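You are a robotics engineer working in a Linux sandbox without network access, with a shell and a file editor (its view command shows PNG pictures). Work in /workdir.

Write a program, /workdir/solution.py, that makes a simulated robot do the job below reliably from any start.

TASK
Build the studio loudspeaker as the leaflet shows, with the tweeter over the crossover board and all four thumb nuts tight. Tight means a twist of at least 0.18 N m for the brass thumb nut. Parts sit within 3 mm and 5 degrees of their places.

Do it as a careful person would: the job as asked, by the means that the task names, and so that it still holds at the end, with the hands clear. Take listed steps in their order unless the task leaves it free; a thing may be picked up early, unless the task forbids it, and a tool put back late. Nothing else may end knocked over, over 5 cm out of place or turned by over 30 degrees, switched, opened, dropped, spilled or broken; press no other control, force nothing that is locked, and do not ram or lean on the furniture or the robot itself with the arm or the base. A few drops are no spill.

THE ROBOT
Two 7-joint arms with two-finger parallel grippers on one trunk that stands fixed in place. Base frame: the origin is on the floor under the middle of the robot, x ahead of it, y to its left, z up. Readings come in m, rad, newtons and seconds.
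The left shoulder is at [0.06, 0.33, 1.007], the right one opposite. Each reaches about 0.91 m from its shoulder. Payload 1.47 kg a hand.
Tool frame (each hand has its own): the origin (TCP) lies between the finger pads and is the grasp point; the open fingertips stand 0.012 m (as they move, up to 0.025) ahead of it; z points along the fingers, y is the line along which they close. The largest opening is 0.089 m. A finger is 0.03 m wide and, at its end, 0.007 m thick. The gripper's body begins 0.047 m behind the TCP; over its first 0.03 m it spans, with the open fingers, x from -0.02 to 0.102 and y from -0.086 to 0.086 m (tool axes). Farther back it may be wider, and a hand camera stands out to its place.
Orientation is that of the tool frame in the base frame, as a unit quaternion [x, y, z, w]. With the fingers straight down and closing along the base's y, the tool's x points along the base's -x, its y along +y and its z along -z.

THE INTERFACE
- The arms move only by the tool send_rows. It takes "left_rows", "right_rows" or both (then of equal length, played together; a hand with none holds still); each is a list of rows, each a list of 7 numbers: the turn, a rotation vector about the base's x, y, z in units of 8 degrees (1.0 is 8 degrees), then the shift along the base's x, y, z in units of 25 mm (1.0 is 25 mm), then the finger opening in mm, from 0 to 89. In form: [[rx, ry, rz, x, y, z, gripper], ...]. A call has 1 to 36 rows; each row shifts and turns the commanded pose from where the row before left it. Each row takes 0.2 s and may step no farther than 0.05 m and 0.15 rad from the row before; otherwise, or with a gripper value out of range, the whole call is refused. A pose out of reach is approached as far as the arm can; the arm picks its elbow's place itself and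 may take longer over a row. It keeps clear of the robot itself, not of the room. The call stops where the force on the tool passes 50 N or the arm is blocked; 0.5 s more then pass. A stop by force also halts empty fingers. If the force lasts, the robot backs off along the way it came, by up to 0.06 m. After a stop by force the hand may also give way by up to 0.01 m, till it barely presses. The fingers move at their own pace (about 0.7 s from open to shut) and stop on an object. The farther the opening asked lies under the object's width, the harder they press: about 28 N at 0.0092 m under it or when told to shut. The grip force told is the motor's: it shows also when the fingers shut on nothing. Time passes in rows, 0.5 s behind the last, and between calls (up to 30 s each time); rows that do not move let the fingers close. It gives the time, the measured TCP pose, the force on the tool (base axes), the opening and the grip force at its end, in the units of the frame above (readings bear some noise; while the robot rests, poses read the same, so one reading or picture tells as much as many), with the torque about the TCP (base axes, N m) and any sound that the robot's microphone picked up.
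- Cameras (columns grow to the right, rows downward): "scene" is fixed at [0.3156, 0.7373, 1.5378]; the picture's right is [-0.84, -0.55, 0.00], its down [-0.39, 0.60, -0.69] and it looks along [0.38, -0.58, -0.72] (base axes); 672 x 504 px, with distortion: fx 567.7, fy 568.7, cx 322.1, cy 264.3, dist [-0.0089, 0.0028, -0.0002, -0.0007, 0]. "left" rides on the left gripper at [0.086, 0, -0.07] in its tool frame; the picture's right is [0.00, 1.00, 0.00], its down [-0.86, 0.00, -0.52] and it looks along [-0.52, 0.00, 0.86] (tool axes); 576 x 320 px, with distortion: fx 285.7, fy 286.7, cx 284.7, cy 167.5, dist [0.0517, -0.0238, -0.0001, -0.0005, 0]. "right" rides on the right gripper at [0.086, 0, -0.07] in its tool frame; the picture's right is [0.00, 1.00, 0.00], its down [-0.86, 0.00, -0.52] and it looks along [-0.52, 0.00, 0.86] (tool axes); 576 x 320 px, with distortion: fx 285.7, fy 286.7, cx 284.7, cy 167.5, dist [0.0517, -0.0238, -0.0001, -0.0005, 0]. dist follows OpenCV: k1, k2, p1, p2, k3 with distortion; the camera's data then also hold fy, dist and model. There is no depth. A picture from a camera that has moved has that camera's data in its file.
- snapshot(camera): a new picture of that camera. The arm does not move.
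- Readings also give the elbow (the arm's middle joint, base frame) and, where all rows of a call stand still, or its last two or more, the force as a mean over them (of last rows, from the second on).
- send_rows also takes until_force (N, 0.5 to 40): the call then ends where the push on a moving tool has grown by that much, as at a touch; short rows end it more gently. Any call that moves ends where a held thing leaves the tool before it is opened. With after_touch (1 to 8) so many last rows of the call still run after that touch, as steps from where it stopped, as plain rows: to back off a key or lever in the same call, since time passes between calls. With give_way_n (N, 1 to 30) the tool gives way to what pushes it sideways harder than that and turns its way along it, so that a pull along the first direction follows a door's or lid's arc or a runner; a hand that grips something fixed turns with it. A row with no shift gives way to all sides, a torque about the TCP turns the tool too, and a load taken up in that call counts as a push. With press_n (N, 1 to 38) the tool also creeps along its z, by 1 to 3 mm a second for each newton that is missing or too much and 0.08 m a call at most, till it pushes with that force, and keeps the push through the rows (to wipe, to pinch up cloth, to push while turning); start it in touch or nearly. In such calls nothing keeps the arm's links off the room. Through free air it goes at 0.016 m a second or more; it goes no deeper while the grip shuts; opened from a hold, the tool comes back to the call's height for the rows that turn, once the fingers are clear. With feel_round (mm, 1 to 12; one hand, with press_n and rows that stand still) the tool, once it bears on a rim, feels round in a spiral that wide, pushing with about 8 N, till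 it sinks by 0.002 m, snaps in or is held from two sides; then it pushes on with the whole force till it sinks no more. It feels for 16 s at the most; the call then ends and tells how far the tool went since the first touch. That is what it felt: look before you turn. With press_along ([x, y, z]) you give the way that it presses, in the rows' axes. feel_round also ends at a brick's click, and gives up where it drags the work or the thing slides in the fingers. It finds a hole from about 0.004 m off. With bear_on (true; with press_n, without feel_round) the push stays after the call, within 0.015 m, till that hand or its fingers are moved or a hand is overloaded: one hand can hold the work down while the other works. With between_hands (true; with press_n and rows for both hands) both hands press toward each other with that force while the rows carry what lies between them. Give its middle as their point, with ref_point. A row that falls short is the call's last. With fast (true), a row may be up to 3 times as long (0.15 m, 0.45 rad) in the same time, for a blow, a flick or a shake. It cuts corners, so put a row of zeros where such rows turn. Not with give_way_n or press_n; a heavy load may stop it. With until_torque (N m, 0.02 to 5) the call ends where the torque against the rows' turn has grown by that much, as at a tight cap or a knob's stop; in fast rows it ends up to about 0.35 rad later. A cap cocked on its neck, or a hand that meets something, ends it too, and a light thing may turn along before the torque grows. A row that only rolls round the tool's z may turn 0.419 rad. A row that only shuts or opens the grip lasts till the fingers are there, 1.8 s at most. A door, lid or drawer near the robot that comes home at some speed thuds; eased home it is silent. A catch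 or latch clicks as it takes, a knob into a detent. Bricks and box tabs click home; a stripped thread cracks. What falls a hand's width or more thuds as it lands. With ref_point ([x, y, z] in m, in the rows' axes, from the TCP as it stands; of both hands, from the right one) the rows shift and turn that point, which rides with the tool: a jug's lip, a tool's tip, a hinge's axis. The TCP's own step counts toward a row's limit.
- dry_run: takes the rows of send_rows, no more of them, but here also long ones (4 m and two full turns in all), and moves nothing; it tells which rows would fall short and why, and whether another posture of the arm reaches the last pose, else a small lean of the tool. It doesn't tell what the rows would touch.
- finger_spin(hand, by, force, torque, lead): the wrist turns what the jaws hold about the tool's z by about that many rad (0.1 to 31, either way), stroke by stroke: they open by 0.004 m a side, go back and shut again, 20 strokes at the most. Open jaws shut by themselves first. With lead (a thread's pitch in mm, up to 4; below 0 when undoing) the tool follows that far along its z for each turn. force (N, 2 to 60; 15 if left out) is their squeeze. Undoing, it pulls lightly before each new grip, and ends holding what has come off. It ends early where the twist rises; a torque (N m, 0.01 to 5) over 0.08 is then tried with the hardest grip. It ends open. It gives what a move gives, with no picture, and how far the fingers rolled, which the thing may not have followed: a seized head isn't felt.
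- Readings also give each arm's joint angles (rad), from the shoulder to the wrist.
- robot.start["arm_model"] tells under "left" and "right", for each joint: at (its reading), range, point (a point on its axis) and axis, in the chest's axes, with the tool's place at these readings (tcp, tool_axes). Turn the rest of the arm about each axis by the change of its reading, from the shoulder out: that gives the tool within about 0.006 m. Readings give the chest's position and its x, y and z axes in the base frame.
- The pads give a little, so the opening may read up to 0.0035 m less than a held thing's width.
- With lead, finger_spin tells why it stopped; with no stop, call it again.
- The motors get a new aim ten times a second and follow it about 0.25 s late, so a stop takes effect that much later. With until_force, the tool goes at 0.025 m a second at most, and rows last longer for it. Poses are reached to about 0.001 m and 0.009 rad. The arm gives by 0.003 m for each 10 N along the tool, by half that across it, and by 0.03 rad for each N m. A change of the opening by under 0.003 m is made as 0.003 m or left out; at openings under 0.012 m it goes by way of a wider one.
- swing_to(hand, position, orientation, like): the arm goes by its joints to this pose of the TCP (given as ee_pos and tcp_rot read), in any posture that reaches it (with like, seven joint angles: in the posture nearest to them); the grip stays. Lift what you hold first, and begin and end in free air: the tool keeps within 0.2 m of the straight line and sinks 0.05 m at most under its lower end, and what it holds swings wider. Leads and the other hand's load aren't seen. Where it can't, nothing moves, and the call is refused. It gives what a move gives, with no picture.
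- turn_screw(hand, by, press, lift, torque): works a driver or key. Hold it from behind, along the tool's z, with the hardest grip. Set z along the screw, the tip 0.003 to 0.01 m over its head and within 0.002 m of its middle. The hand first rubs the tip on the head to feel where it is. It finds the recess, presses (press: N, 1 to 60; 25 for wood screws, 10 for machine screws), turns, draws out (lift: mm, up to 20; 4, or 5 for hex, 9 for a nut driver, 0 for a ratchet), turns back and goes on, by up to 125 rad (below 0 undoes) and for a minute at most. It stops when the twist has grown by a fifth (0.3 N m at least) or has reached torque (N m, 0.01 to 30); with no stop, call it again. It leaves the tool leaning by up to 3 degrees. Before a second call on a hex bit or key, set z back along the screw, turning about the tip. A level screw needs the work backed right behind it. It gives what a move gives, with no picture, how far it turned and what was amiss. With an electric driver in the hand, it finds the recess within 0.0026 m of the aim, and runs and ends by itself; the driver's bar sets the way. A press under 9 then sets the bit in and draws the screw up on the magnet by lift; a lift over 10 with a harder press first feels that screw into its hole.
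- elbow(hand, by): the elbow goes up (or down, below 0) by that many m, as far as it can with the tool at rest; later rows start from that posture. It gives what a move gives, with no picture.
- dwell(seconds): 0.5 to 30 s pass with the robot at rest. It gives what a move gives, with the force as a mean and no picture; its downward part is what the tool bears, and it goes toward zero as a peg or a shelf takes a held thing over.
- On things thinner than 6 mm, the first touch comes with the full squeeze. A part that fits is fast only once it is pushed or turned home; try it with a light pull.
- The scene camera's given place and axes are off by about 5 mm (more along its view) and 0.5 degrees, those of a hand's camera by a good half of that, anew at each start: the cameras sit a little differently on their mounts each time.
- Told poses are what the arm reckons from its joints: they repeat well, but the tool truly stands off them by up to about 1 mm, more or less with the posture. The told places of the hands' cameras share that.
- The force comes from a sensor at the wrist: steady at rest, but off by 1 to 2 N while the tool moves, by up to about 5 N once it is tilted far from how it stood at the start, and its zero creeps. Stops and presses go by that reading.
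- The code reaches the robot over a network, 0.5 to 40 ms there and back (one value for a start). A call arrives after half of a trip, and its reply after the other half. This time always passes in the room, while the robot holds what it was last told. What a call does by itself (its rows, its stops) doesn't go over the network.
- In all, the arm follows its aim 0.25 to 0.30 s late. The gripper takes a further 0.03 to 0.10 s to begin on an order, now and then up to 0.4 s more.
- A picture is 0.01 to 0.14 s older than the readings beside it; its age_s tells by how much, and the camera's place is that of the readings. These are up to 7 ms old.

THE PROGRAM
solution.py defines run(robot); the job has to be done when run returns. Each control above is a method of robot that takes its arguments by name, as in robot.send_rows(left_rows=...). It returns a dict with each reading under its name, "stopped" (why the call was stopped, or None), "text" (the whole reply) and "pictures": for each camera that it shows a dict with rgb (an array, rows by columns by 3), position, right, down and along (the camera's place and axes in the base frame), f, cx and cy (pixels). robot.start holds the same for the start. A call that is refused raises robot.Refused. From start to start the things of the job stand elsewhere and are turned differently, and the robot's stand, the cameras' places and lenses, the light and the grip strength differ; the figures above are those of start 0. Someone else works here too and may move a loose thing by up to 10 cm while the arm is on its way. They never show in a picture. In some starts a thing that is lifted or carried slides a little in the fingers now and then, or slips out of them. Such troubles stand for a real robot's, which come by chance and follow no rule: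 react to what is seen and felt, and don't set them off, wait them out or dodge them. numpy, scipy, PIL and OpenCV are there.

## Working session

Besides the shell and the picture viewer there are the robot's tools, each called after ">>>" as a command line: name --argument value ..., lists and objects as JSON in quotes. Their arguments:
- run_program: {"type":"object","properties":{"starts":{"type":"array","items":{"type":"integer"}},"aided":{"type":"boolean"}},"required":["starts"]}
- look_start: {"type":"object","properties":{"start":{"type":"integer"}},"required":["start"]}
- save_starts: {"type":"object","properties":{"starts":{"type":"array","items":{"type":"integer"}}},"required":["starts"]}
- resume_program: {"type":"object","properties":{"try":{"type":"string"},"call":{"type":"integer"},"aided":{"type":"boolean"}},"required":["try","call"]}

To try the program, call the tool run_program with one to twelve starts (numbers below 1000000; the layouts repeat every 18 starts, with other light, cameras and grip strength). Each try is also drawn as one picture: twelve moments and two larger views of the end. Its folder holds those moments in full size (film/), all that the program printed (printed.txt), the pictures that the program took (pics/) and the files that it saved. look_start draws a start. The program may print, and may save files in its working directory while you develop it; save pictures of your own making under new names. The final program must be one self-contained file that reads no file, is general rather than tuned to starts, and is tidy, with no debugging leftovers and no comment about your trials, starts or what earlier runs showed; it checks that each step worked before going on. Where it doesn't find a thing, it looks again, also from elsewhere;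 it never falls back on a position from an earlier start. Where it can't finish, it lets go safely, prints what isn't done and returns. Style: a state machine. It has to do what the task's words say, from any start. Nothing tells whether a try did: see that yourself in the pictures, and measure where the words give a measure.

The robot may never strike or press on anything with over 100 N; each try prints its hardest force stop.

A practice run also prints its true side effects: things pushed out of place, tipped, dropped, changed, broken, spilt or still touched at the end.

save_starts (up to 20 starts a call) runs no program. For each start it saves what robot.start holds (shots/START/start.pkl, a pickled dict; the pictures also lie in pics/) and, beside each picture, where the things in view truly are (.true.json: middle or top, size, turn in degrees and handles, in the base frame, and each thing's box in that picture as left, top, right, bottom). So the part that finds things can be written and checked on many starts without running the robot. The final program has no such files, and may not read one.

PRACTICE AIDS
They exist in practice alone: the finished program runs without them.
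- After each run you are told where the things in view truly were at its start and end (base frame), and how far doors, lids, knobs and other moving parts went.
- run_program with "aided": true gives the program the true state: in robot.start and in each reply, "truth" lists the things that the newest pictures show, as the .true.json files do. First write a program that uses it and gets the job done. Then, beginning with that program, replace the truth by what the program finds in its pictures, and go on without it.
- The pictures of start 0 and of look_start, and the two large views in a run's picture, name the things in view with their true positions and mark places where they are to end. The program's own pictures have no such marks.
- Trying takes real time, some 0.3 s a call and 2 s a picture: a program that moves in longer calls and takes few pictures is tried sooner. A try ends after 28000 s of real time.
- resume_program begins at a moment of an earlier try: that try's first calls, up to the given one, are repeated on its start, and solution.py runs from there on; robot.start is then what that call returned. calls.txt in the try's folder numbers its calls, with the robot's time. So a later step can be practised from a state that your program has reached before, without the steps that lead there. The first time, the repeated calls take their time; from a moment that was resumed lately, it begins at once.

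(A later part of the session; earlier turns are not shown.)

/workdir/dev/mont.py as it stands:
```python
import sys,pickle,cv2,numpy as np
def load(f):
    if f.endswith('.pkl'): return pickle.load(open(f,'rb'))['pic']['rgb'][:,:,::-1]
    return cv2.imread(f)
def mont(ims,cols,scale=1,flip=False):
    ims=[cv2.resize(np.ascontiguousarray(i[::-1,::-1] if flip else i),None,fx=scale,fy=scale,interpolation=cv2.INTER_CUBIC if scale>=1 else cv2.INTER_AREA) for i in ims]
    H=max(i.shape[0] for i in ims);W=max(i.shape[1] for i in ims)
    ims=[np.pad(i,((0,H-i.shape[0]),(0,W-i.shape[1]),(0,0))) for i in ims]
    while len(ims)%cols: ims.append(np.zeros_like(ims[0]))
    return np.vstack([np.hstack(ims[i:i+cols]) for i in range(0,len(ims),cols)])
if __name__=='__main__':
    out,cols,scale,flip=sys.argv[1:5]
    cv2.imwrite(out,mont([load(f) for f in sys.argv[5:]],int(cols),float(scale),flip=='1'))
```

```bash
cd /workdir; cat src/60_job.py; cat build.py dev/trace.py dev/wrap.py dev/show.py
```

```text
# ------------------------------------------------------------- the state machine

class State(Enum):
    SURVEY = auto()
    SEARCH = auto()
    CHOOSE = auto()
    TAKE = auto()
    SLIDE = auto()
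    SET_DOWN = auto()
    FIT = auto()
    TIGHTEN = auto()
    RECOVER = auto()
    FINISH = auto()
    DONE = auto()


LOOK_DOWN = attitude(0, CAMERA_TILT, 0)
GOOD_FIT = 0.55
IN_THE_FINGERS = np.array([4 * MM, 0.5 * MM, 3 * MM, 0.01, 0.08, 0.02])    # how far a held thing may be off, tool axes
ON_THE_BOARD = np.array([0.01, 0.01, 1.5 * MM, 1e-5, 1e-5, 0.1])


class Assembly:
    def __init__(self, robot):
        self.robot = robot
        self.hands = [Hand(robot, "left"), Hand(robot, "right")]
        self.bench = Bench()
        self.move = None
        self.searches = 0
        self.troubles = 0
        self.state = State.SURVEY

    def run(self):
        steps = {State.SURVEY: self.survey, State.SEARCH: self.search, State.CHOOSE: self.choose,
                 State.TAKE: self.take, State.SLIDE: self.slide, State.SET_DOWN: self.set_down,
                 State.FIT: self.fit, State.TIGHTEN: self.tighten, State.RECOVER: self.recover,
                 State.FINISH: self.finish}
        while self.state is not State.DONE:
            checkpoint(self)  #D
            try:
                self.state = steps[self.state]()
            except (Trouble, self.robot.Refused) as trouble:
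                print(f"{self.state.name.lower()}: {trouble}")
                self.state = State.DONE if self.state is State.FINISH else State.RECOVER

    # -- states

    def survey(self):
        """Finds the kit, and learns from the two plates how each camera sits on its hand."""
        bench, pictures = self.bench, []
        for hand in self.hands:
            hand.swing_home()
            for y in (0.08, 0.27, 0.43):
                hand.go(Pose(np.array([0.58, y * hand.sign, hand.home.p[2]]), LOOK_DOWN))
                pictures.append(hand.picture())
        overhead = Overhead(pictures, (0.68, 0), (0.27, 0.68), 5 * MM)
        height = min(np.arange(0.62, 0.88, 0.01), key=lambda z: overhead.disagreement("board", z))
        plates = [bench.part(kind) for kind in (BAFFLE, FACE_PLATE)]
        for plate in plates:
            for _, guess in overhead.candidates(plate.kind, height, 1):
                plate.pose = guess
        if not all(plate.pose for plate in plates):
            raise Trouble("the plates are not in sight")
        for hand, plate in zip(self.hands, sorted(plates, key=lambda plate: -plate.pose.p[1])):
            self.calibrate(hand, plate, [picture for picture in pictures if picture.hand is hand])
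        height = np.mean([plate.pose.p[2] for plate in plates]) - PLATE_RISER
        middle = np.mean([plate.pose.p for plate in plates], 0)
        guess = Pose.flat(*middle[:2], height, plates[0].pose.yaw) @ place(-80, 0, 0)
        bench.board.pose = fit_edges(KIT_BOARD, guess, pictures, screens=[plate.body() for plate in plates]).pose
        trace("board", bench.board.pose.p, bench.board.pose.yaw)  #D
        bench.search(pictures)
        return State.SEARCH

    def search(self):
        """Looks from more places for whatever has not been found."""
        bench, pictures = self.bench, []
        for ahead, aside in ((0.105, 0.10), (-0.08, 0.12), (-0.08, 0.36), (0.09, 0.36)):
            if not bench.missing:
                self.searches = 0
                return State.CHOOSE
            for hand in self.hands:
                offset = 0.03 * level(2.4 * self.searches) * bool(self.searches)
                point = bench.board.pose.apply((ahead, aside * hand.sign, 0.26)) + offset
                self.travel(hand, hand.nearest(Pose(point, LOOK_DOWN)), WIDE_OPEN)
                pictures.append(hand.picture())
            bench.search(pictures)
        self.searches += 1
        if bench.missing and self.searches >= 3:
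            return State.FINISH
        return State.SEARCH

    def choose(self):
        """Decides on the next move: making room first, then the leaflet's steps in their order."""
        bench, hands = self.bench, self.hands
        if bench.missing:
            return State.SEARCH
        if not bench.loose:
            return State.FINISH
        slide = None if bench.part(BAFFLE).seat else plan_slide(bench, hands)
        if slide:
            route, in_way = slide
            self.move = (plan_relay(bench, hands, in_way[0], route) if in_way else
                         best_move(bench, hands, bench.cabinet, lambda grasp: route[-1:], [0]))
            if self.move and not in_way:
                self.move.route = route
        else:
            due = [part for part in bench.loose if part.kind is bench.loose[0].kind]
            plans = (plan(bench, hands, part) for plan in (plan_fitting, plan_relay) for part in due)
            self.move = next(filter(None, plans), None)
        if not self.move:
            raise Trouble("no way to go on was found")
        trace(describe(self.move))  #D
        return State.TAKE

    def take(self):
        """Looks at the thing again from above and from close by, then grips it."""
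        bench, move = self.bench, self.move
        hand, thing, kind = move.hand, move.thing, move.thing.kind
        if move.seat and kind in (BAFFLE, FACE_PLATE):
            self.travel(hand, lifted(bench, thing, move.grasp, move.target), WIDE_OPEN)
            self.look_at_work(hand.picture())
        self.travel(hand, lifted(bench, thing, move.grasp, thing.pose), WIDE_OPEN)
        pictures = [hand.picture()]
        if not self.look_again(thing, pictures):
            return State.CHOOSE
        hand.opening_aim = kind.grip_width + kind.grip_play
        clearance = kind.height - kind.grip_at[2] + 0.012 if kind is not CABINET else 0.04
        hand.play([hand.aim] * 2)
        hand.go(*hand.downward((thing.pose @ move.grasp).raised(clearance)), speed=0.025)
        pictures.append(hand.picture())
        if not self.look_again(thing, pictures):
            return State.CHOOSE
        tool = thing.pose @ move.grasp
        hand.settle(tool.raised(clearance), 0.7 * MM)
        if hand.lower(clearance, 5) > 3 * MM:
            raise Trouble(f"the fingers met something on their way to the {kind.name}")
        before = hand.pose
        hand.set_opening(max(kind.grip_width - kind.squeeze, 0))
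        trace("  grip", hand.opening, hand.readings["grip_force"], hand.force, (hand.pose.p - tool.p) / MM)  #D
        if not self.holds():
            raise Trouble(f"the fingers did not close on the {kind.name}")
        centring = before.R[:, 1] * ((before.p - tool.p) @ before.R[:, 1])
        move.grasp = thing.pose.shifted(centring).inverse() @ before
        if move.route:
            return State.SLIDE
        hand.go(hand.aim.raised(0.02), speed=0.006)
        hand.go(lifted(bench, thing, move.grasp, thing.pose), speed=0.02)
        trace("  lifted", hand.opening, hand.force, hand.readings["wrist_torque"])  #D
        return State.FIT if move.seat else State.SET_DOWN

    def slide(self):
        """Draws the cabinet over the board by its near wall."""
        move, hand = self.move, self.move.hand
        start = hand.aim
        stopped = hand.move(*(start.shifted(pose.p - move.route[0].p) for pose in move.route[1:]),
                            speed=0.005, until_force=20)
        trace("  slid", stopped, hand.force)  #D
        self.bench.put_cabinet(hand.pose @ move.grasp.inverse())
        self.let_go(0.02)
        self.bench.put_cabinet(Pose.flat(*self.bench.cabinet.pose.p[:2], move.route[0].p[2], self.bench.cabinet.pose.yaw))
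        self.look_again(self.bench.cabinet, [hand.picture()])
        return State.CHOOSE

    def set_down(self):
        """Puts the held thing on the board."""
        move, hand, thing = self.move, self.move.hand, self.move.thing
        self.travel(hand, lifted(self.bench, thing, move.grasp, move.target))
        self.look_at_load(hand.picture())
        hand.go(*hand.downward((move.target @ move.grasp).raised(0.012)), speed=0.02)
        left = hand.lower(0.015, 2.5)
        trace("  set down", left, hand.force)  #D
        thing.pose = move.target
        self.let_go(thing.kind.grip_play)
        self.look_again(thing, [hand.picture()])
        return State.CHOOSE

    def fit(self):
        """Lines the held part up with its place and lowers it home."""
        bench, move, hand, thing, kind = self.bench, self.move, self.move.hand, self.move.thing, self.move.thing.kind
        self.travel(hand, lifted(bench, thing, move.grasp, move.target))
        over = kind.entry + 6 * MM
        for _ in range(4):
            picture = hand.picture()
            self.look_at_load(picture)
            self.look_at_work(picture)
            tool = (move.target @ move.grasp).raised(over)
            trace("  align", (tool.p - hand.pose.p) / MM, turn_vector(tool.R @ hand.pose.R.T) / DEG)  #D
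            if norm(tool.p - hand.pose.p) < 1.5 * MM and norm((tool.p - hand.pose.p)[:2]) < 0.45 * MM:
                break
            hand.go(*hand.downward(tool), speed=0.015)
            hand.settle(tool, 0.3 * MM)
        hand.lower(hand.pose.p[2] - tool.p[2] + over + 3 * MM, 4)
        short = hand.pose.p[2] - (tool.p[2] - over)
        trace("  short by", short / MM, hand.force, (hand.pose.p - tool.p)[:2] / MM)  #D
        hand.picture()  #D
        if kind is NUT:
            return State.TIGHTEN
        thing.seat = move.seat = bench.cabinet.pose.inverse() @ move.target
        thing.pose = move.target
        self.let_go(RELEASE_PLAY)
        hand.picture()  #D
        return State.CHOOSE

    def tighten(self):
        return State.DONE

    def recover(self):
        """Frees the hand and finds out where the thing now lies."""
        self.troubles += 1
        move, self.move = self.move, None
        if self.troubles > 4 or not move:
            return State.FINISH
        hand, thing = move.hand, move.thing
        hand.aim = hand.pose
        hand.go(self.over_everything(hand, hand.aim)[0], speed=0.02)
        hand.set_opening(WIDE_OPEN)
        self.robot.dwell(seconds=1.0)
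        self.look_again(thing, [hand.picture()])
        return State.CHOOSE

    def finish(self):
        for hand in self.hands:
            self.travel(hand, hand.home)
        return State.DONE

    # -- helpers

    def calibrate(self, hand, plate, pictures):
        free = [0.02, 0.02, 0.02, 1e-5, 1e-5, 0.3]
        plate.pose = fit_edges(plate.kind, plate.pose, pictures, free, spans=(9, 7, 5, 3)).pose
        for heading, lean, back, up in ((-90, 0, 0.025, 0.13), (0, 28, 0, 0.12), (0, 0, 0.025, 0.11), (90, 0, 0.025, 0.13)):
            view = Pose(plate.pose.p + (-back, 0, up), attitude(heading * DEG * hand.sign, lean * DEG, 0))
            hand.go(hand.nearest(view))
            pictures.append(hand.picture())
        hand.go(hand.aim.at_height(hand.home.p[2] - 0.06).shifted((-0.06, 0, 0)), hand.home)
        fit = fit_edges(plate.kind, plate.pose, pictures, [*free[:3], 0.004, 0.004, 0.3],
                        spans=(12, 9, 7, 5, 3, 2, 2), calibrate=True)
        trace("calibrated", fit.quality, fit.pose.p, hand.mount_error / MM)  #D
        if fit.quality < GOOD_FIT:
            raise Trouble(f"the {plate.kind.name} is not where it seemed to be")
        plate.pose = Pose.flat(*fit.pose.p, fit.pose.yaw)

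    def travel(self, hand, target, opening=None):
        """Moves a hand over everything to the target, with the other hand out of its way."""
        for other in self.hands:
            if other is not hand and norm(other.aim.p - other.home.p) > 0.01:
                other.go(*self.over_everything(other, other.home))
        way = self.over_everything(hand, target)
        if opening is not None and norm(way[0].p - hand.aim.p) > 5 * MM:
            hand.go(way.pop(0))
        if opening is not None:
            hand.opening_aim = opening
        hand.go(*way, speed=0.04 if opening is not None else 0.025)

    def over_everything(self, hand, target):
        lowest = hand.aim.apply(hand_skin(round(hand.opening_aim, 3)))[:, 2].min()
        start = hand.aim.raised(max(self.bench.safe_height - lowest, 0))
        if start.p[2] > target.p[2]:
            return [start, hand.nearest(target.at_height(start.p[2])), target]
        return [start, hand.nearest(start.at_height(min(target.p[2], start.p[2] + 0.04))), target]

    def holds(self):
        kind = self.move.thing.kind
        return abs(self.move.hand.opening - kind.grip_width) < 0.6 * kind.squeeze + 2 * MM

    def let_go(self, play):
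        hand = self.move.hand
        hand.set_opening(max(hand.opening, self.move.thing.kind.grip_width) + play)
        hand.go(hand.aim.raised(0.02), speed=0.008)
        hand.go(self.over_everything(hand, hand.aim)[0], speed=0.025)
        hand.set_opening(WIDE_OPEN)

    def look_again(self, thing, pictures):
        """Refines where a thing lies. Returns whether it is still where it was thought to be."""
        bench, old = self.bench, thing.pose
        screens = [other.body() for other in bench.things(thing)]
        fit = fit_edges(thing.kind, old, pictures, ON_THE_BOARD, screens=screens, spans=(10, 7, 5, 3, 2))
        trace("  look again", round(fit.quality, 2), fit.count, (fit.pose.p - old.p) / MM, round(wrap(fit.pose.yaw - old.yaw) / DEG, 2))  #D
        if fit.quality > GOOD_FIT:
            pose = fit.pose
        else:
            pose = next(iter(bench.sightings(thing, pictures[-1:], old.p, (0.14, 0.14))), None)
        if thing is bench.cabinet and pose:
            bench.put_cabinet(pose)
        thing.pose = pose
        return fit.quality > GOOD_FIT and norm(pose.p - old.p) < 6 * MM

    def look_at_load(self, picture):
        """Measures how the held thing sits in the fingers."""
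        move, tool = self.move, picture.tool
        expected = tool @ move.grasp.inverse()
        fit = fit_edges(move.thing.kind, expected, [picture], IN_THE_FINGERS, tool.R, spans=(12, 8, 5, 3, 2, 2))
        trace("  load", round(fit.quality, 2), fit.count, tool.R.T @ (fit.pose.apply(move.thing.kind.middle) - expected.apply(move.thing.kind.middle)) / MM, tool.R.T @ turn_vector(fit.pose.R @ expected.R.T) / DEG)  #D
        shown(picture, move.thing.kind, fit.pose)  #D
        if not self.holds():
            raise Trouble(f"the {move.thing.kind.name} has slipped out")
        move.grasp = fit.pose.inverse() @ tool

    def look_at_work(self, picture):
        """Measures where the cabinet stands, by the edges that matter for the part on its way."""
        bench, move = self.bench, self.move
        top = next((part for part in (bench.part(FACE_PLATE), bench.part(BAFFLE)) if part.seat), bench.cabinet)
        screens = [thing.body() for thing in bench.things(top, move.thing)]
        if self.state is State.FIT:
            screens.append((picture.tool @ move.grasp.inverse(), move.thing.kind.solids))
        fit = fit_edges(top.kind, top.pose, [picture], ON_THE_BOARD, screens=screens, spans=(10, 7, 5, 3, 2))
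        trace("  work", round(fit.quality, 2), fit.count, (fit.pose.p - top.pose.p) / MM, round(wrap(fit.pose.yaw - top.pose.yaw) / DEG, 2))  #D
        shown(picture, top.kind, fit.pose, screens)  #D
        if fit.quality > GOOD_FIT and fit.count > 60:
            change = fit.pose @ top.pose.inverse()
            bench.put_cabinet(change @ bench.cabinet.pose)
        seat = bench.cabinet.pose @ move.seat
        move.target = min(turned(move.thing.kind, seat), key=lambda pose: abs(wrap(pose.yaw - move.target.yaw)))


def run(robot):
    Assembly(robot).run()
"""build.py final | dev [extra.py] [--resume RUN CALL]"""
import os,sys,glob,pickle,zlib,base64,re
src=''.join(open(f).read() for f in sorted(glob.glob('/workdir/src/*.py')))
a=sys.argv[1:]
if a[0]=='final':
    src=''.join(l for l in src.splitlines(True) if not l.rstrip().endswith('#D'))
else:
    src+=open('/workdir/dev/trace.py').read()+open('/workdir/dev/wrap.py').read()
    if '--resume' in a:
        i=a.index('--resume'); run,call=a[i+1],int(a[i+2]); a=a[:i]
        S=pickle.load(open(f'/workdir/runs/{run}/states.pkl','rb')); key=[k for k in S if k[0]==call and k[1].startswith(os.environ.get('S',''))][0]
        n=int(re.search(r'start(\d+)',run).group(1))%18
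        st=pickle.load(open(f'/workdir/shots/{n}/start.pkl','rb')); st={k:v for k,v in st.items() if k!='pictures'}
        src+=f"RESUME = {base64.b64encode(zlib.compress(pickle.dumps((call,st,S[key])))).decode()!r}\n"; print(key)
    for f in a[1:]: src+=open(f).read()
open('/workdir/solution.py','w').write(src); compile(src,'s','exec')


import pickle, base64, zlib, os, time
np.set_printoptions(precision=4, suppress=True, linewidth=170)
_lines = []; _pics = []; _states = {}; _calls = [0]; _shown = []
QUIET = True
def trace(*a):
    _lines.append(f'[{_calls[0]}] ' + ' '.join(np.array2string(x, precision=4 if np.abs(x).max() < 1.1 and x.size and abs(x.flat[0]) > .3 else 2) if isinstance(x, np.ndarray) else f'{x:.4g}' if isinstance(x, float) else str(x) for x in a))
    if not QUIET: __builtins_print(_lines[-1])
__builtins_print = print
def describe(m):
    a = split_attitude((m.thing.pose @ m.grasp).R); c = split_attitude((m.target @ m.grasp).R)
    return (f'{"FIT" if m.seat else "SLIDE" if m.route else "RELAY"} {m.thing.kind.name} ({m.thing.pose.p[0]:.3f},{m.thing.pose.p[1]:.3f},t{m.thing.pose.tilt/DEG:.0f}) {m.hand.side} '
            f'h{a[0]/DEG:.0f}/{norm(a[1])/DEG:.0f}>h{c[0]/DEG:.0f}/{norm(c[1])/DEG:.0f} room {m.room*1e3:.1f} to ({m.target.p[0]:.3f},{m.target.p[1]:.3f},t{m.target.tilt/DEG:.0f})')
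def shown(picture, kind, pose, screens=()):
    s = picture.edges(kind, pose, screens)
    if hasattr(picture, 'entry'): picture.entry['dots'].append(picture.project(pose.apply(s[:, :3]))); picture.entry['fits'].append((kind.name, pose.p, pose.R))
KINDS = {k.name: k for k in (KIT_BOARD, CABINET, *LEAFLET_ORDER)}
def _enc(x):
    if isinstance(x, Pose): return ('P', x.p, x.R, next((i for i, s in enumerate(NUT_SEATS) if s is x), None))
    if isinstance(x, (list, tuple)): return ('L', [_enc(v) for v in x])
    return ('V', x)
def _dec(x):
    if x[0] == 'P': return NUT_SEATS[x[3]] if x[3] is not None else Pose(x[1], x[2])
    if x[0] == 'L': return [_dec(v) for v in x[1]]
    return x[1]
def checkpoint(job):
    b = job.bench; things = [b.board, b.cabinet, *b.parts]; m = job.move
    _states[_calls[0], job.state.name] = dict(
        things=[{k: _enc(v) for k, v in vars(t).items() if k != 'kind'} for t in things],
        hands=[{k: _enc(v) for k, v in vars(h).items() if k not in ('robot',)} for h in pickle_hands(job)],
        move=m and dict({k: _enc(v) for k, v in vars(m).items() if k not in ('hand', 'thing')}, hand=job.hands.index(m.hand), thing=things.index(m.thing)),
        job={k: v for k, v in vars(job).items() if isinstance(v, (int, float))}, state=job.state.name)
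    _states[_calls[0], job.state.name] = pickle.loads(pickle.dumps(_states[_calls[0], job.state.name]))
    trace('==', job.state.name)
    if STOP(job): job.state = State.DONE; raise StopIteration
def pickle_hands(job): return job.hands
def STOP(job): return False
def restore(job, s):
    b = job.bench; things = [b.board, b.cabinet, *b.parts]
    for t, d in zip(things, s['things']):
        for k, v in d.items(): setattr(t, k, _dec(v))
    for h, d in zip(job.hands, s['hands']):
        for k, v in d.items(): setattr(h, k, _dec(v))
    if s['move']:
        d = dict(s['move']); hand, thing = job.hands[d.pop('hand')], things[d.pop('thing')]
        job.move = Move(hand=hand, thing=thing, **{k: _dec(v) for k, v in d.items()})
    vars(job).update(s['job']); job.state = State[s['state']]
_picture = Hand.picture
def _logged(self):
    p = _picture(self)
    p.entry = dict(data=p.data, side=self.side, p=p.tool.p, R=p.tool.R, opening=p.opening, tag=_calls[0], mount=self.mount_error.copy(), dots=[], fits=[], board_z=None)
    _pics.append(p.entry)
    return p
Hand.picture = _logged
def print(*a):
    trace('!!', *a); __builtins_print(f'[{_calls[0]}]', *a)
class Counting:
    def __init__(s, robot, start=None): s.r = robot; s.start = start or robot.start; s.Refused = robot.Refused
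    def __getattr__(s, name):
        def call(**kw):
            _calls[0] += 1
            reply = getattr(s.r, name)(**kw)
            if reply.get('stopped') or name not in ('send_rows', 'snapshot', 'swing_to') or 'feel_round' in kw: trace('    ~', name, reply.get('stopped'), '|', reply['text'][:TEXT].replace('\n', ' ; '))
            return reply
        return call
TEXT = 0
RESUME = None
def EXPERIMENT(job): job.run()
def run(robot):
    import traceback
    t0 = time.process_time()
    try:
        if RESUME:
            call, start, state = pickle.loads(zlib.decompress(base64.b64decode(RESUME)))
            _calls[0] = call
            job = Assembly(Counting(robot, {**start, **robot.start})); restore(job, state)
        else:
            job = Assembly(Counting(robot))
        EXPERIMENT(job)
    except StopIteration: pass
    except Exception: __builtins_print(traceback.format_exc()[-1500:])
    __builtins_print('calls', _calls[0], 'pics', len(_pics), 'cpu', round(time.process_time() - t0))
    open('trace.txt', 'w').write('\n'.join(_lines) + '\n')
    pickle.dump(_pics, open('log.pkl', 'wb')); pickle.dump(_states, open('states.pkl', 'wb'))
"""show.py RUN cols scale tag... : pictures with fitted dots (tag may be a-b)"""
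import sys,pickle,cv2,numpy as np
sys.path.insert(0,'/workdir/dev'); from mont import mont
L=pickle.load(open(f'/workdir/runs/{sys.argv[1]}/log.pkl','rb')); sc=float(sys.argv[3]); ims=[]
want=lambda t: any(int(x.split('-')[0])<=t<=int(x.split('-')[-1]) for x in sys.argv[4:])
for e in L:
    if not want(e['tag']): continue
    im=(255*(np.asarray(e['data']['rgb'])[:,:,::-1]/255)**0.75).astype(np.uint8); im=cv2.resize(im,None,fx=sc,fy=sc,interpolation=cv2.INTER_CUBIC)
    for d,c in zip(e['dots'],[(0,0,255),(0,255,255),(255,0,255),(255,255,0)]*3):
        for uv in d: cv2.circle(im,tuple(np.round(((uv+.5)*sc-.5)*16).astype(int)),10,c,-1,cv2.LINE_AA,4)
    cv2.putText(im,f"{e['tag']}{e['side'][0]}",(4,16),0,.55,(255,255,255),2); ims.append(im)
cv2.imwrite('/workdir/my/a.png',mont(ims,int(sys.argv[2]))); print(len(ims))
```

```bash
cd /workdir; cat dev/off.py; cat my/t9.py; cat my/t7.py; ls start0 start0/pics shots; ls runs/011_start0 | head -30
```

```text
import glob,pickle,json,sys,time,os
src="".join(open(f).read() for f in sorted(glob.glob("/workdir/src/*.py"))+["/workdir/dev/trace.py"])
exec(compile(src,'src','exec'),globals())
sys.path.insert(0,'/workdir/dev')
from mont import mont
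np.set_printoptions(precision=4, suppress=True, linewidth=170)
class FakeHand:
    def __init__(s,side): s.side=side; s.mount_error=np.zeros(6); s.balance=(0.0,0.0,np.log(85)); s.board_z=None; s.sign=1 if side=='left' else -1
def load(run,use_mount=False):
    log=pickle.load(open(f'/workdir/runs/{run}/log.pkl','rb'))
    H={s:FakeHand(s) for s in ('left','right')}; out=[]
    for e in log:
        h=H[e['side']]; h.pose=Pose(e['p'],e['R']); h.opening=e['opening']
        if use_mount: h.mount_error=e['mount']; h.board_z=e['board_z']
        p=Picture(e['data'],h); p.tag=e['tag']; p.entry=e; out.append(p)
    return H,out
def truth(n):
    T={}
    for f in glob.glob(f'/workdir/shots/{n%18}/pics/*.true.json'):
        for t in json.load(open(f))['things']:
            T[(t['name'],tuple(t['centre']))]=t
    T=list(T.values()); y0=Y0[n%18]
    for name,c,z in (('loudspeaker cabinet',(.717,y0,.814),(.752,.876)),('baffle board',(.735,y0+.275,.774),(.768,.78)),('loudspeaker face plate',(.735,y0-.275,.772),(.768,.776))):
        if not any(t['name']==name for t in T): T.append(dict(name=name,centre=list(c),yaw=-90,tilt=0,foot_top_z=z))
    return T
Y0={}
for y,ns in ((.12,(0,1,13)),(.07,(7,8,17)),(.02,(3,4,5,6,11,12,15,16)),(-.03,(2,9,14)),(-.08,(10,))):
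    for n in ns: Y0[n]=y
def tpose(t): return Pose.flat(t['centre'][0],t['centre'][1],t['foot_top_z'][0],np.radians(t['yaw']+90))
def bgr(p): return np.ascontiguousarray(np.asarray(p.data['rgb'])[:,:,::-1])
def overlay(p,items,scale=2,screens=(),crop=None):
    im=cv2.resize(bgr(p),None,fx=scale,fy=scale,interpolation=cv2.INTER_CUBIC)
    for kind,pose in items:
        s=p.edges(kind,pose,screens)
        for uv in p.project(pose.apply(s[:,:3])):
            cv2.circle(im,tuple(np.round(((uv+0.5)*scale-0.5)*16).astype(int)),8,(0,0,255),-1,cv2.LINE_AA,4)
    if crop is not None:
        c=(p.project(np.array(crop[0]))*scale).astype(int); r=crop[1]*scale
        im=np.pad(im,((r,r),(r,r),(0,0)))[c[1]:c[1]+2*r,c[0]:c[0]+2*r]
    return im
def bytag(P,*tags): return [next(p for p in P if p.tag==t) for t in tags]
def snaps(run,names,hand):
    out=[]
    for nm in names:
        d=pickle.load(open(f'/workdir/runs/{run}/snap_{nm}.pkl','rb')); r=d['rep']; s=hand.side
        hand.pose=Pose(np.array(r[s+'_ee_pos']),Rotation.from_quat(r[s+'_tcp_rot']).as_matrix()); hand.opening=r[s+'_opening']
        p=Picture(d['pic'],hand); p.tag=nm; out.append(p)
    return out
def zoom(p,items,centre,r,size=420,screens=(),gamma=.6):
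    im=overlay(p,[],4,crop=(centre,r)); im=(255*(im/255)**gamma).astype(np.uint8)
    c=(p.project(np.array(centre))*4).astype(int)-4*r; k=size/im.shape[0]; im=cv2.resize(im,(size,size),interpolation=cv2.INTER_CUBIC)
    for kind,pose in items:
        s=p.edges(kind,pose,screens)
        for uv in p.project(pose.apply(s[:,:3])): cv2.circle(im,tuple(np.round((((uv+.5)*4-c)*k-.5)*16).astype(int)),12,(0,0,255),-1,cv2.LINE_AA,4)
    return im
def fit_model(make,params,groups,free,rounds=4,sig=2.0):
    """make(**params)->Kind; groups: [[pose,pictures,screens,freedom]]"""
    from scipy.optimize import least_squares
    names=list(free); x0=np.array([params[k] for k in names],float)
    for it in range(rounds):
        kind=make(**params); M=[]
        for gi,(pose,pics,screens,fr) in enumerate(groups):
            for p in pics:
                s=p.edges(kind,pose,screens)
                if not len(s): continue
                px,ac,fo=p.find_edges(pose.apply(s[:,:3]),s[:,3:]@pose.R.T,[5,4,3,2,2,2][it])
                eye=pose.local(p.camera.p)
                def allp(k):
                    o=k.solids if k.outline is None else k.outline
                    return np.vstack([np.zeros((0,6)),*k.marks,*[e for so in o for e in (so.rims(),so.flanks(eye))]])[:,:3]
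                A=allp(kind); idx=np.argmin(norm(s[fo,None,:3]-A[None]),1); J=[]
                for k in names:
                    for d in (.01,-.01):
                        B=allp(make(**{**params,k:params[k]+d}))
                        if B.shape==A.shape: break
                    J.append((B-A)[idx]/d)
                M.append((gi,p,A[idx],np.array(J),px[fo],ac[fo]))
        cur=np.array([params[k] for k in names])
        def res(x):
            d=x[:len(names)]; G=x[len(names):].reshape(-1,6)
            r=[((p.project(groups[gi][0].nudged(G[gi]*groups[gi][3]).apply(A+np.einsum('k,knj->nj',d,J)))-px)*ac).sum(1) for gi,p,A,J,px,ac in M]
            return np.concatenate(r+[(cur+d-x0)/sig,G.ravel()])
        r=least_squares(res,np.zeros(len(names)+6*len(groups)),loss='soft_l1',f_scale=.3)
        params={**params,**dict(zip(names,cur+r.x[:len(names)]))}
        for g,d in zip(groups,r.x[len(names):].reshape(-1,6)): g[0]=g[0].nudged(d*g[3])
    sd=np.sqrt(np.diag(np.linalg.pinv(r.jac.T@r.jac)))*.5
    print({k:f'{params[k]:.2f}±{e:.2f}' for k,e in zip(names,sd)},'med res',np.median(np.abs(r.fun)).round(2))
    for g in groups: print('   ',g[0].p,round(g[0].yaw/DEG,2))
    return make(**params)
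exec(open('/workdir/dev/off.py').read())
H,P=load('011_start0',True); L,R=H['left'],H['right']
A=snaps('004_start0',[f'c{i}' for i in range(21)],L)+snaps('005_start0',[f'r{i}' for i in range(8)],R)
def good(pose,pics,n=10,z=.03):
    c=pose.raised(z).p
    return sorted([p for p in pics if p.shows(c[None],border=45)[0]],key=lambda p:norm(p.camera.p-c))[:n]
if __name__=='__main__':
    ims=[]
    for k,pose,pics in ((TWEETER,Pose.flat(.521,-.198,.753),[p for p in A+P if p.hand is R and (isinstance(p.tag,str) or p.tag<217)]),(PORT,Pose.flat(.501,.099,.751),[p for p in A+P if p.hand is L and (isinstance(p.tag,str) or p.tag<266)]),(NUT,Pose.flat(.597,-.135,.753),[p for p in A+P if p.hand is R])):
        g=good(pose,pics,4,k.height/2); f=fit_edges(k,pose,g); print([p.tag for p in g],f.quality)
        for p in g: ims.append(zoom(p,[(k,f.pose)],f.pose.raised(k.height/2).p,int(max(k.radius,k.height*.55)*1.35*286/p.camera.local(f.pose.raised(k.height/2).p)[2])))
    cv2.imwrite('my/a.png',mont(ims,4))
exec(open('/workdir/dev/off.py').read())
class FR:
    def __init__(s,n): s.start=pickle.load(open(f'/workdir/shots/{n}/start.pkl','rb'))
KN={'baffle board':BAFFLE,'loudspeaker face plate':FACE_PLATE,'woofer':WOOFER,'damping block':BLOCK,'crossover board':CROSSOVER,'tweeter':TWEETER,'bass port tube':PORT,'brass thumb nut':NUT}
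def true_bench(n):
    b=Bench(); b.board.pose=Pose.flat(.655,Y0[n],.752); b.cabinet.pose=Pose.flat(.717,Y0[n],.752)
    T=truth(n)
    if n==2: T.append(dict(name='brass thumb nut',centre=[.76,-.175,.76],foot_top_z=[.752,.77],yaw=0,tilt=0))
    if n==17: T.append(dict(name='brass thumb nut',centre=[.815,.062,.76],foot_top_z=[.752,.77],yaw=0,tilt=0))
    for t in T:
        if t['name'] in KN:
            th=next(p for p in b.parts if p.kind is KN[t['name']] and not p.pose); th.pose=tpose(t)
            if t['tilt']>135: th.pose=th.pose@UPSIDE_DOWN
            elif t['tilt']>45: th.pose=Pose.flat(*th.pose.p,np.radians(10))@ON_ITS_SIDE
    return b
def desc(m):
    a=split_attitude((m.thing.pose@m.grasp).R); c=split_attitude((m.target@m.grasp).R)
    return f'{m.thing.kind.name[:5]}:{m.hand.side[0]} h{a[0]/DEG:.0f}/{norm(a[1])/DEG:.0f}>h{c[0]/DEG:.0f}/{norm(c[1])/DEG:.0f} r{m.room*1e3:.0f}'+('' if m.seat else f' to({m.target.p[0]:.2f},{m.target.p[1]:.2f},t{m.target.tilt/DEG:.0f})')
def simulate(b,hands):
    out=[]; t0=time.time()
    for _ in range(40):
        if not b.loose: break
        s=plan_slide(b,hands) if not b.part(BLOCK).seat else None
        if s:
            route,way=s
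            if way:
                m=plan_relay(b,hands,way[0],route)
                if not m: out.append('NO PARK '+way[0].kind.name); break
                out.append('park '+desc(m)); m.thing.pose=m.target
            else:
                b.put_cabinet(route[-1]); out.append(f'slide {route[-1].p[0]:.3f},{route[-1].p[1]-b.board.pose.p[1]:+.3f} reach {stud_reach(hands,route[-1])*1e3:.0f}')
            continue
        awkward=[]
        m=None
        if awkward: m=plan_relay(b,hands,awkward[0])
        else:
            due=[p for p in b.loose if p.kind is b.loose[0].kind]
            m=next(filter(None,(plan_fitting(b,hands,p) for p in due)),None) or next(filter(None,(plan_relay(b,hands,p) for p in due)),None)
        if not m: out.append('STUCK '+(awkward or b.loose)[0].kind.name); break
        out.append(('' if m.seat else 'relay ')+desc(m)); m.thing.pose=m.target; m.thing.seat=m.seat
    return out,time.time()-t0
if __name__=='__main__':
  for n in map(int,sys.argv[1:]):
    r=FR(n); hands=[Hand(r,s) for s in('left','right')]; b=true_bench(n)
    out,t=simulate(b,hands)
    print(n,f'y0={Y0[n]} {t:.0f}s',' | '.join(o for o in out if '-v' in os.environ.get('V','') or o[:4] in ('park','rela','slid','STUC','NO P') or int(o.split(' r')[-1])<5),flush=True)
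shots:
0
1
10
11
12
13
14
15
16
17
2
3
4
5
6
7
8
9

start0:
pics

start0/pics:
000_left.json
000_left.png
000_right.json
000_right.png
000_scene.json
000_scene.png
calls.txt
film
film.png
log.pkl
pics
printed.txt
solution.py
states.pkl
trace.txt
```

```bash
cd /workdir; cat runs/011_start0/trace.txt | cut -c1-170; cat runs/011_start0/printed.txt | tail -30
```

```text
[0] == SURVEY
[23] calibrated 0.9726 [0.7347 0.3938 0.7672] [ 2.22 -0.05 -2.02  0.2  -0.33 -2.52]
[32] calibrated 0.9748 [ 0.7337 -0.1551  0.7695] [-0.26  3.6   2.89 -0.33  2.87  2.75]
[32] board [0.6548 0.1208 0.7523] 0.0004606
[32]   sighting cabinet [0.7168 0.1189 0.7523] 0 0.81 0.66
[32]   sighting cabinet [0.7167 0.0915 0.7523] 0 0.64 0.37
[32]   sighting cabinet [0.7167 0.1503 0.7523] 0 0.62 0.4
[32]   sighting damping block [ 0.5342 -0.0139  0.7523] 0 1 0.62
[32]   sighting crossover board [0.5839 0.3518 0.7523] 0 0.84 0.82
[32]   sighting woofer [0.5653 0.4585 0.7523] 0 0.85 0.9
[32]   sighting tweeter [ 0.5208 -0.1977  0.7523] 0 0.98 0.88
[32]   sighting tweeter [0.4966 0.0949 0.7523] 0 0.46 0.26
[32]   sighting bass port tube [0.5012 0.099  0.7523] 0 0.96 0.8
[32]   sighting bass port tube [ 0.4516 -0.0851  0.7403] 0 0.61 0.29
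[32]   sighting bass port tube [0.4614 0.0661 0.7403] 0 0.55 0.23
[32]   sighting thumb nut [0.4809 0.193  0.7523] 0 1 0.79
[32]   sighting thumb nut [ 0.5971 -0.1351  0.7523] 0 1 0.89
[32]   sighting thumb nut [ 0.6381 -0.1542  0.7523] 0 1 0.89
[32]   sighting thumb nut [ 0.5451 -0.1047  0.7523] 0 0.95 0.78
[32] == SEARCH
[32] == CHOOSE
[32] RELAY damping block (0.534,-0.014,t0) right h93/0>h0/0 room 11.5 to (0.590,-0.269,t0)
[32] == TAKE
[34]   look again 0.84 138 [-0.35 -1.5  -1.46] 0.04
[37]   look again 0.51 297 [ 0.02 -0.27 -1.24] 0.06
[37]   sighting damping block [ 0.453  -0.0209  0.7403] 0 0.66 0.27
[37]   sighting damping block [ 0.4261 -0.0003  0.7403] 0 0.62 0.38
[37]   sighting damping block [ 0.5899 -0.0353  0.7523] 0 0.62 0.3
[37] == CHOOSE
[37] == SEARCH
[43]   sighting damping block [ 0.6081 -0.0453  0.7523] 0 0.71 0.89
[43] == CHOOSE
[43] RELAY damping block (0.608,-0.045,t0) right h98/0>h0/0 room 10.3 to (0.590,-0.269,t0)
[43] == TAKE
[45]   look again 0.81 138 [ 1.36 -1.58 -1.85] 0.41
[48]   look again 0.68 297 [0.57 0.22 1.85] 0.02
[51]   grip 0.056 28 [0.1 0.  0.3] [ 0.13 -0.19  0.04]
[53]   lifted 0.056 [ 0.3  0.  -0.6] [-0.01, 0.03, -0.01]
[53] == SET_DOWN
[55]   load 0.74 89 [-0.8577 -0.3225  0.3007] [0.02 0.07 0.05]
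[57]     ~ send_rows stopped in row 12 (right hand): the force on the tool changed by as much as was asked; the commanded pose now lies on the row's line, as far along as
[57]   set down 0.0035 [0.1 0.  0.1]
[62]   look again 0.84 138 [ 0.98  0.16 -1.13] 0.06
[62] == CHOOSE
[62] SLIDE cabinet (0.717,0.119,t0) left h-90/0>h-90/0 room 11.2 to (0.616,0.073,t0)
[62] == TAKE
[65]   look again 0.82 495 [-0.5684 -0.4064  0.872 ] -0.17
[68]   look again 0.7 780 [ 0.24  0.28 -0.49] 0.1
[71]   grip 0.012 28 [0.5 0.3 0.6] [ 0.29  0.1  -0.14]
[71] == SLIDE
[72]   slid None [5.5 1.  0.2]
[77]   look again 0.61 415 [-1.4   0.52  0.12] -0.08
[77] == CHOOSE
[77] FIT damping block (0.591,-0.269,t0) right h0/8>h-0/8 room 5.5 to (0.618,0.119,t0)
[77] == TAKE
[80]   look again 0.83 138 [-0.85 -0.1  -1.34] 0.07
[83]   look again 0.75 297 [ 0.23 -0.07  1.96] -0.06
[86]   grip 0.056 27.6 [-0.1 -0.5  0.4] [-0.03  0.22 -0.32]
[88]   lifted 0.056 [ 0.  -0.1 -0.5] [0.0, -0.01, -0.01]
[88] == FIT
[90]   load 0.73 84 [ 0.7037 -0.4628 -0.2337] [ 0.    0.13 -0.07]
[90]   work 0.76 377 [-0.02  0.45  2.69] 0.08
[90]   align [  -0.25    0.19 -111.5 ] [ 0.13  0.13 -0.17]
[95]   load 0.8 83 [-1.17  0.2   0.18] [-0.12 -0.41 -0.03]
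[95]   work 0.73 84 [-0.03  0.62 -0.08] 0.11
[95]   align [1.15 0.97 0.24] [-0.21 -0.52  0.01]
[100]   load 0.74 80 [-1.51 -0.2  -0.97] [ 0.16 -1.21  0.47]
[100]   work 0.66 87 [0.19 0.12 0.01] -0
[100]   align [ 1.33 -0.24 -0.3 ] [ 0.04 -1.38  0.36]
[104]   load 0.81 77 [-0.6352 -0.1851 -0.5162] [ 0.08 -1.18  0.2 ]
[104]   work 0.64 91 [-0.4142 -0.2783 -0.1937] 0.02
[104]   align [ 0.08 -0.36 -1.29] [-0.15 -1.18  0.21]
[105]     ~ send_rows stopped in row 11 (right hand): the force on the tool changed by as much as was asked; the commanded pose now lies on the row's line, as far along a
[105]   short by 5.392 [-1.3  0.1  0.1] [-1.08  1.16]
[111] == CHOOSE
[111] FIT crossover board (0.584,0.352,t0) left h-71/0>h-60/0 room 5.9 to (0.618,0.024,t0)
[111] == TAKE
[114]   look again 0.91 215 [-0.5306 -0.4175 -0.3093] 0.09
[117]   look again 0.83 428 [ 0.01  0.41 -0.32] -0.22
[124]   grip 0.0331 28.1 [1.3 0.3 0.4] [-0.18  0.04 -0.03]
[126]   lifted 0.0331 [ 0.2  0.  -1.4] [0.0, 0.02, -0.01]
[126] == FIT
[128]   load 0.9 162 [-0.7024  1.0808  0.9777] [-0.4492  0.9629 -0.0436]
[128]   work 0.7 413 [ 0.54 -1.32 -1.81] -0.17
[128]   align [   1.63   -1.53 -107.88] [0.9286 0.1418 0.1762]
[134]   load 0.42 172 [ 3.14  1.32 -2.62] [ 0.05  0.93 -2.1 ]
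[134]   work 0.68 235 [-0.07 -0.07 -0.43] -0.01
[134]   align [-0.64  3.24 -3.35] [ 0.55  0.55 -1.93]
[137]   load 0.37 176 [ 3.01  0.33 -2.54] [ 0.09  1.07 -2.67]
[137]   work 0.51 225 [0.7728 0.4879 0.1618] -0.4
[137]   align [-0.47  2.69 -2.71] [ 1.    0.91 -2.75]
[140]   load 0.48 185 [ 3.    0.92 -2.93] [-1.2   1.3  -0.09]
[140]   work 0.46 201 [0.4262 0.3825 0.1757] -0.34
[140]   align [-0.69  3.06 -2.93] [ 1.94 -0.67 -0.35]
[149]     ~ send_rows stopped in row 3 (left hand): the force on the tool changed by as much as was asked; the commanded pose now lies on the row's line, as far along as 
[149]   short by 19.83 [ 0.6 -0.2  0.8] [0.4895 0.037 ]
[155] == CHOOSE
[155] FIT baffle board (0.735,0.394,t0) left h14/0>h14/0 room 5.3 to (0.618,0.075,t0)
[155] == TAKE
[157]   work 0.68 493 [0.11 0.17 0.42] 0.24
[159]   look again 1 354 [ 0.07 -0.18 -0.12] -0.01
[162]   look again 1 573 [0.11 0.08 0.06] -0.01
[165]   grip 0.0376 27.9 [0.2 0.7 0.1] [0.16 1.1  0.31]
[167]   lifted 0.0376 [ 0.5 -0.2 -1.6] [0.0, 0.05, -0.01]
[167] == FIT
[169]   load 0.99 140 [-0.66  1.34 -0.4 ] [-0.07 -0.13 -0.12]
[169]   work 0.7 125 [-0.09 -0.06 -0.26] -0.04
[169]   align [  0.27   1.54 -10.65] [0.09 0.   0.28]
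[177]   load 0.99 141 [0.03 0.06 0.26] [0.02 0.04 0.08]
[177]   work 0.72 103 [0.5452 0.2629 0.2893] -0.04
[177]   align [ 0.1   0.37 -0.01] [-0.05  0.02 -0.03]
[178]     ~ send_rows stopped in row 36 (left hand): the force on the tool changed by as much as was asked; the commanded pose now lies on the row's line, as far along as
[178]   short by 0.1077 [ 0.1 -0.1 -1.5] [-0.3958 -0.8727]
[184] == CHOOSE
[184] FIT woofer (0.565,0.458,t0) left h21/0>h0/0 room 4.2 to (0.619,0.113,t0)
[184] == TAKE
[186]   look again 0.97 74 [-0.2   0.58 -0.55] -3.62
[189]   look again 0.98 134 [-0.24 -0.07 -0.63] -1.32
[192]   grip 0.0216 27.8 [-0.7  2.4  0.8] [-0.5209  0.8052 -0.6477]
[194]   lifted 0.0216 [ 0.2 -0.3 -4.6] [0.04, 0.03, 0.0]
[194] == FIT
[196]   load 0.98 56 [-0.6261  0.8663  0.5811] [ 0.06  0.77 -0.  ]
[196]   work 0.97 229 [-0.9293  0.6865  0.294 ] -0.04
[196]   align [  0.68   1.37 -35.9 ] [-0.06  0.47 -0.12]
[202]   load 0.96 55 [-0.03  0.42  0.32] [ 0.01 -0.07 -0.  ]
[202]   work 0.96 239 [ 0.08 -0.08 -0.25] -0.02
[202]   align [0.18 0.41 0.07] [ 0.05 -0.05 -0.14]
[204]     ~ send_rows stopped in row 2 (left hand): the force on the tool changed by as much as was asked; the commanded pose now lies on the row's line, as far along as 
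[204]   short by -0.468 [ 0.4  0.  -2.6] [-0.18 -0.51]
[210] == CHOOSE
[210] FIT tweeter (0.521,-0.198,t0) right h11/0>h30/0 room 7.0 to (0.641,0.020,t0)
[210] == TAKE
[213]   look again 1 82 [-0.3315 -0.3026 -0.4796] 0.08
[216]   look again 0.88 161 [0.48 0.06 1.12] 1.08
[219]   grip 0.046 28.3 [ 0.4 -0.8  0.4] [ 0.07 -0.65  0.21]
[221]   lifted 0.046 [-0.2  0.1 -1.7] [-0.01, -0.03, -0.01]
[221] == FIT
[223]   load 0.98 53 [-0.3559 -0.3823 -0.8563] [ 0.05  1.01 -0.  ]
[223]   work 0.94 96 [-0.41  1.06  2.56] 0.01
[223]   align [  0.01   1.37 -35.14] [-0.6932  1.0171 -0.0643]
[230]   load 0.84 55 [-0.9009  0.2033  0.2393] [ 0.08  3.23 -0.01]
[230]   work 0.9 112 [ 0.3903 -0.1733 -0.0997] -0.03
[230]   align [ 2.02  0.74 -0.33] [-1.64  2.79 -0.09]
[239]   load 0.85 53 [-0.18  0.31  0.01] [-0.01  0.42  0.  ]
[239]   work 0.91 107 [ 0.01 -0.01 -0.07] 0.01
[239]   align [-0.04  0.66 -0.03] [-0.19  0.51 -0.11]
[247]   load 0.85 54 [-0.3583 -0.1031 -0.1303] [ 0.16  0.56 -0.05]
[247]   work 0.9 104 [-0.1   0.06  0.11] -0.01
[247]   align [ 0.6239 -0.1826  0.3913] [-0.23  0.42 -0.17]
[253]     ~ send_rows stopped in row 21 (right hand): the force on the tool changed by as much as was asked; the commanded pose now lies on the row's line, as far along a
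[253]   short by 2.009 [-0.3 -0.8 -0.2] [ 0.08 -0.32]
[259] == CHOOSE
[259] FIT bass port tube (0.501,0.099,t0) left h-20/0>h-30/0 room 6.2 to (0.585,0.020,t0)
[259] == TAKE
[262]   look again 0.86 100 [ 0.05 -0.68 -0.29] -3.7
[265]   look again 0.87 191 [-0.31  0.3  -1.1 ] 6.29
[270]   grip 0.0328 26.1 [0.5 0.  0.9] [ 0.557  -0.3292  0.2134]
[272]   lifted 0.0328 [-0.1 -0.5  0. ] [0.08, -0.03, 0.0]
[272] == FIT
[274]   load 0.73 90 [ 0.7649  0.8585 -1.0008] [ 0.7178 -0.6509  0.0224]
[274]   work 0.95 158 [ 0.49 -1.04 -2.71] -0.12
[274]   align [  0.37   0.55 -38.65] [-0.9557 -0.1864  0.2747]
[279]   load 0.83 90 [-0.6881  0.5692  0.9346] [0.3348 0.3603 0.0151]
[279]   work 0.92 124 [-0.3545 -0.0315  0.2092] 0.11
[279]   align [0.65 0.15 1.28] [0.02 0.35 0.03]
[282]   load 0.62 93 [ 1.82 -0.08 -1.18] [-0.3   3.13  0.03]
[282]   work 0.95 125 [ 0.22  0.15 -0.19] 0.01
[282]   align [-0.6398  0.1305 -0.7412] [1.84 2.92 0.02]
[287]   load 0.55 97 [ 3.98  0.61 -4.27] [ 0.28  2.26 -0.07]
[287]   work 0.94 119 [-0.28  0.19  0.02] 0.03
[287]   align [-3.2   2.4  -4.49] [ 0.96  2.41 -0.01]
[295]     ~ send_rows stopped in row 5 (left hand): the force on the tool changed by as much as was asked; the commanded pose now lies on the row's line, as far along as 
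[295]   short by 48.19 [-0.3 -0.2  0.8] [0.3 0.1]
[301] == CHOOSE
[301] FIT face plate (0.734,-0.155,t0) right h14/8>h14/8 room 7.7 to (0.618,0.076,t3)
[301] == TAKE
[304]   work 0.84 145 [-1.03  0.63  2.19] 0.02
[306]   look again 0.99 369 [0.7899 0.0884 0.203 ] 0
[309]   look again 0.94 589 [-0.25 -0.05  0.01] -0.03
[313]   grip 0.032 27.7 [-0.6 -1.5  1.2] [-0.23 -0.23 -0.08]
[315]   lifted 0.032 [ 0.1 -0.1 -1.1] [0.0, 0.01, 0.0]
[315] == FIT
[317]   load 0.96 154 [-1.73 -0.13 -0.15] [-0.2  -0.51  0.16]
[317]   work 0.71 35 [ 1.86 -0.12 -1.29] -0.01
[317]   align [ 0.69  0.23 -8.93] [ 0.1  -0.47 -0.05]
[321]   load 0.99 154 [ 0.3   0.02 -0.07] [-0.14 -0.12 -0.  ]
[321]   work 0.76 34 [2.13 0.99 0.02] 0.02
[321]   align [-0.4165  0.1184  0.1154] [0.16 0.12 0.2 ]
[322]     ~ send_rows stopped in row 17 (right hand): the force on the tool changed by as much as was asked; the commanded pose now lies on the row's line, as far along a
[322]   short by 13.98 [ 0.  -0.1  0.5] [0.9165 0.1816]
[328] == CHOOSE
[328] FIT thumb nut (0.638,-0.154,t0) right h-2/0>h45/0 room 6.5 to (0.674,-0.020,t7)
[328] == TAKE
[330]   look again 0.84 55 [-0.4992  0.1384 -0.3087] 4.71
[333]   look again 0.83 112 [0.52 0.01 1.75] -3.76
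[337]   grip 0.0248 27.7 [0.  0.1 0.3] [-0.3105 -0.0185 -0.4525]
[339]   lifted 0.0248 [-0.1 -0.3 -0.3] [0.03, -0.01, -0.01]
[339] == FIT
[341]   load 0.94 36 [-1.16 -0.28  1.72] [-0.   0.3  0. ]
[341]   work 1 41 [-0.68 -1.24 -2.86] -0.08
[341]   align [ 1.67  0.34 -5.43] [-0.25  0.19  0.13]
[350]   load 0.94 36 [ 0.29 -0.12 -0.01] [-0.   -0.14  0.  ]
[350]   work 0.97 38 [-0.2  -0.97 -2.81] -0.06
[350]   align [-0.4922  0.0168 -0.0338] [-0.15  0.09  0.28]
[357]   load 1 36 [-0.3071  0.062   0.0727] [ 0.01 -0.13 -0.  ]
[357]   work 1 38 [-0.46 -1.27 -3.01] -0.04
[357]   align [-0.06  0.15 -0.06] [-0.06 -0.01 -0.23]
[358]     ~ send_rows stopped in row 13 (right hand): the force on the tool changed by as much as was asked; the commanded pose now lies on the row's line, as far along a
[358]   short by 12.06 [-0.3 -1.1  0.4] [ 0.06 -0.65]
[359] == TIGHTEN
calls 359 pics 83 cpu 30
```

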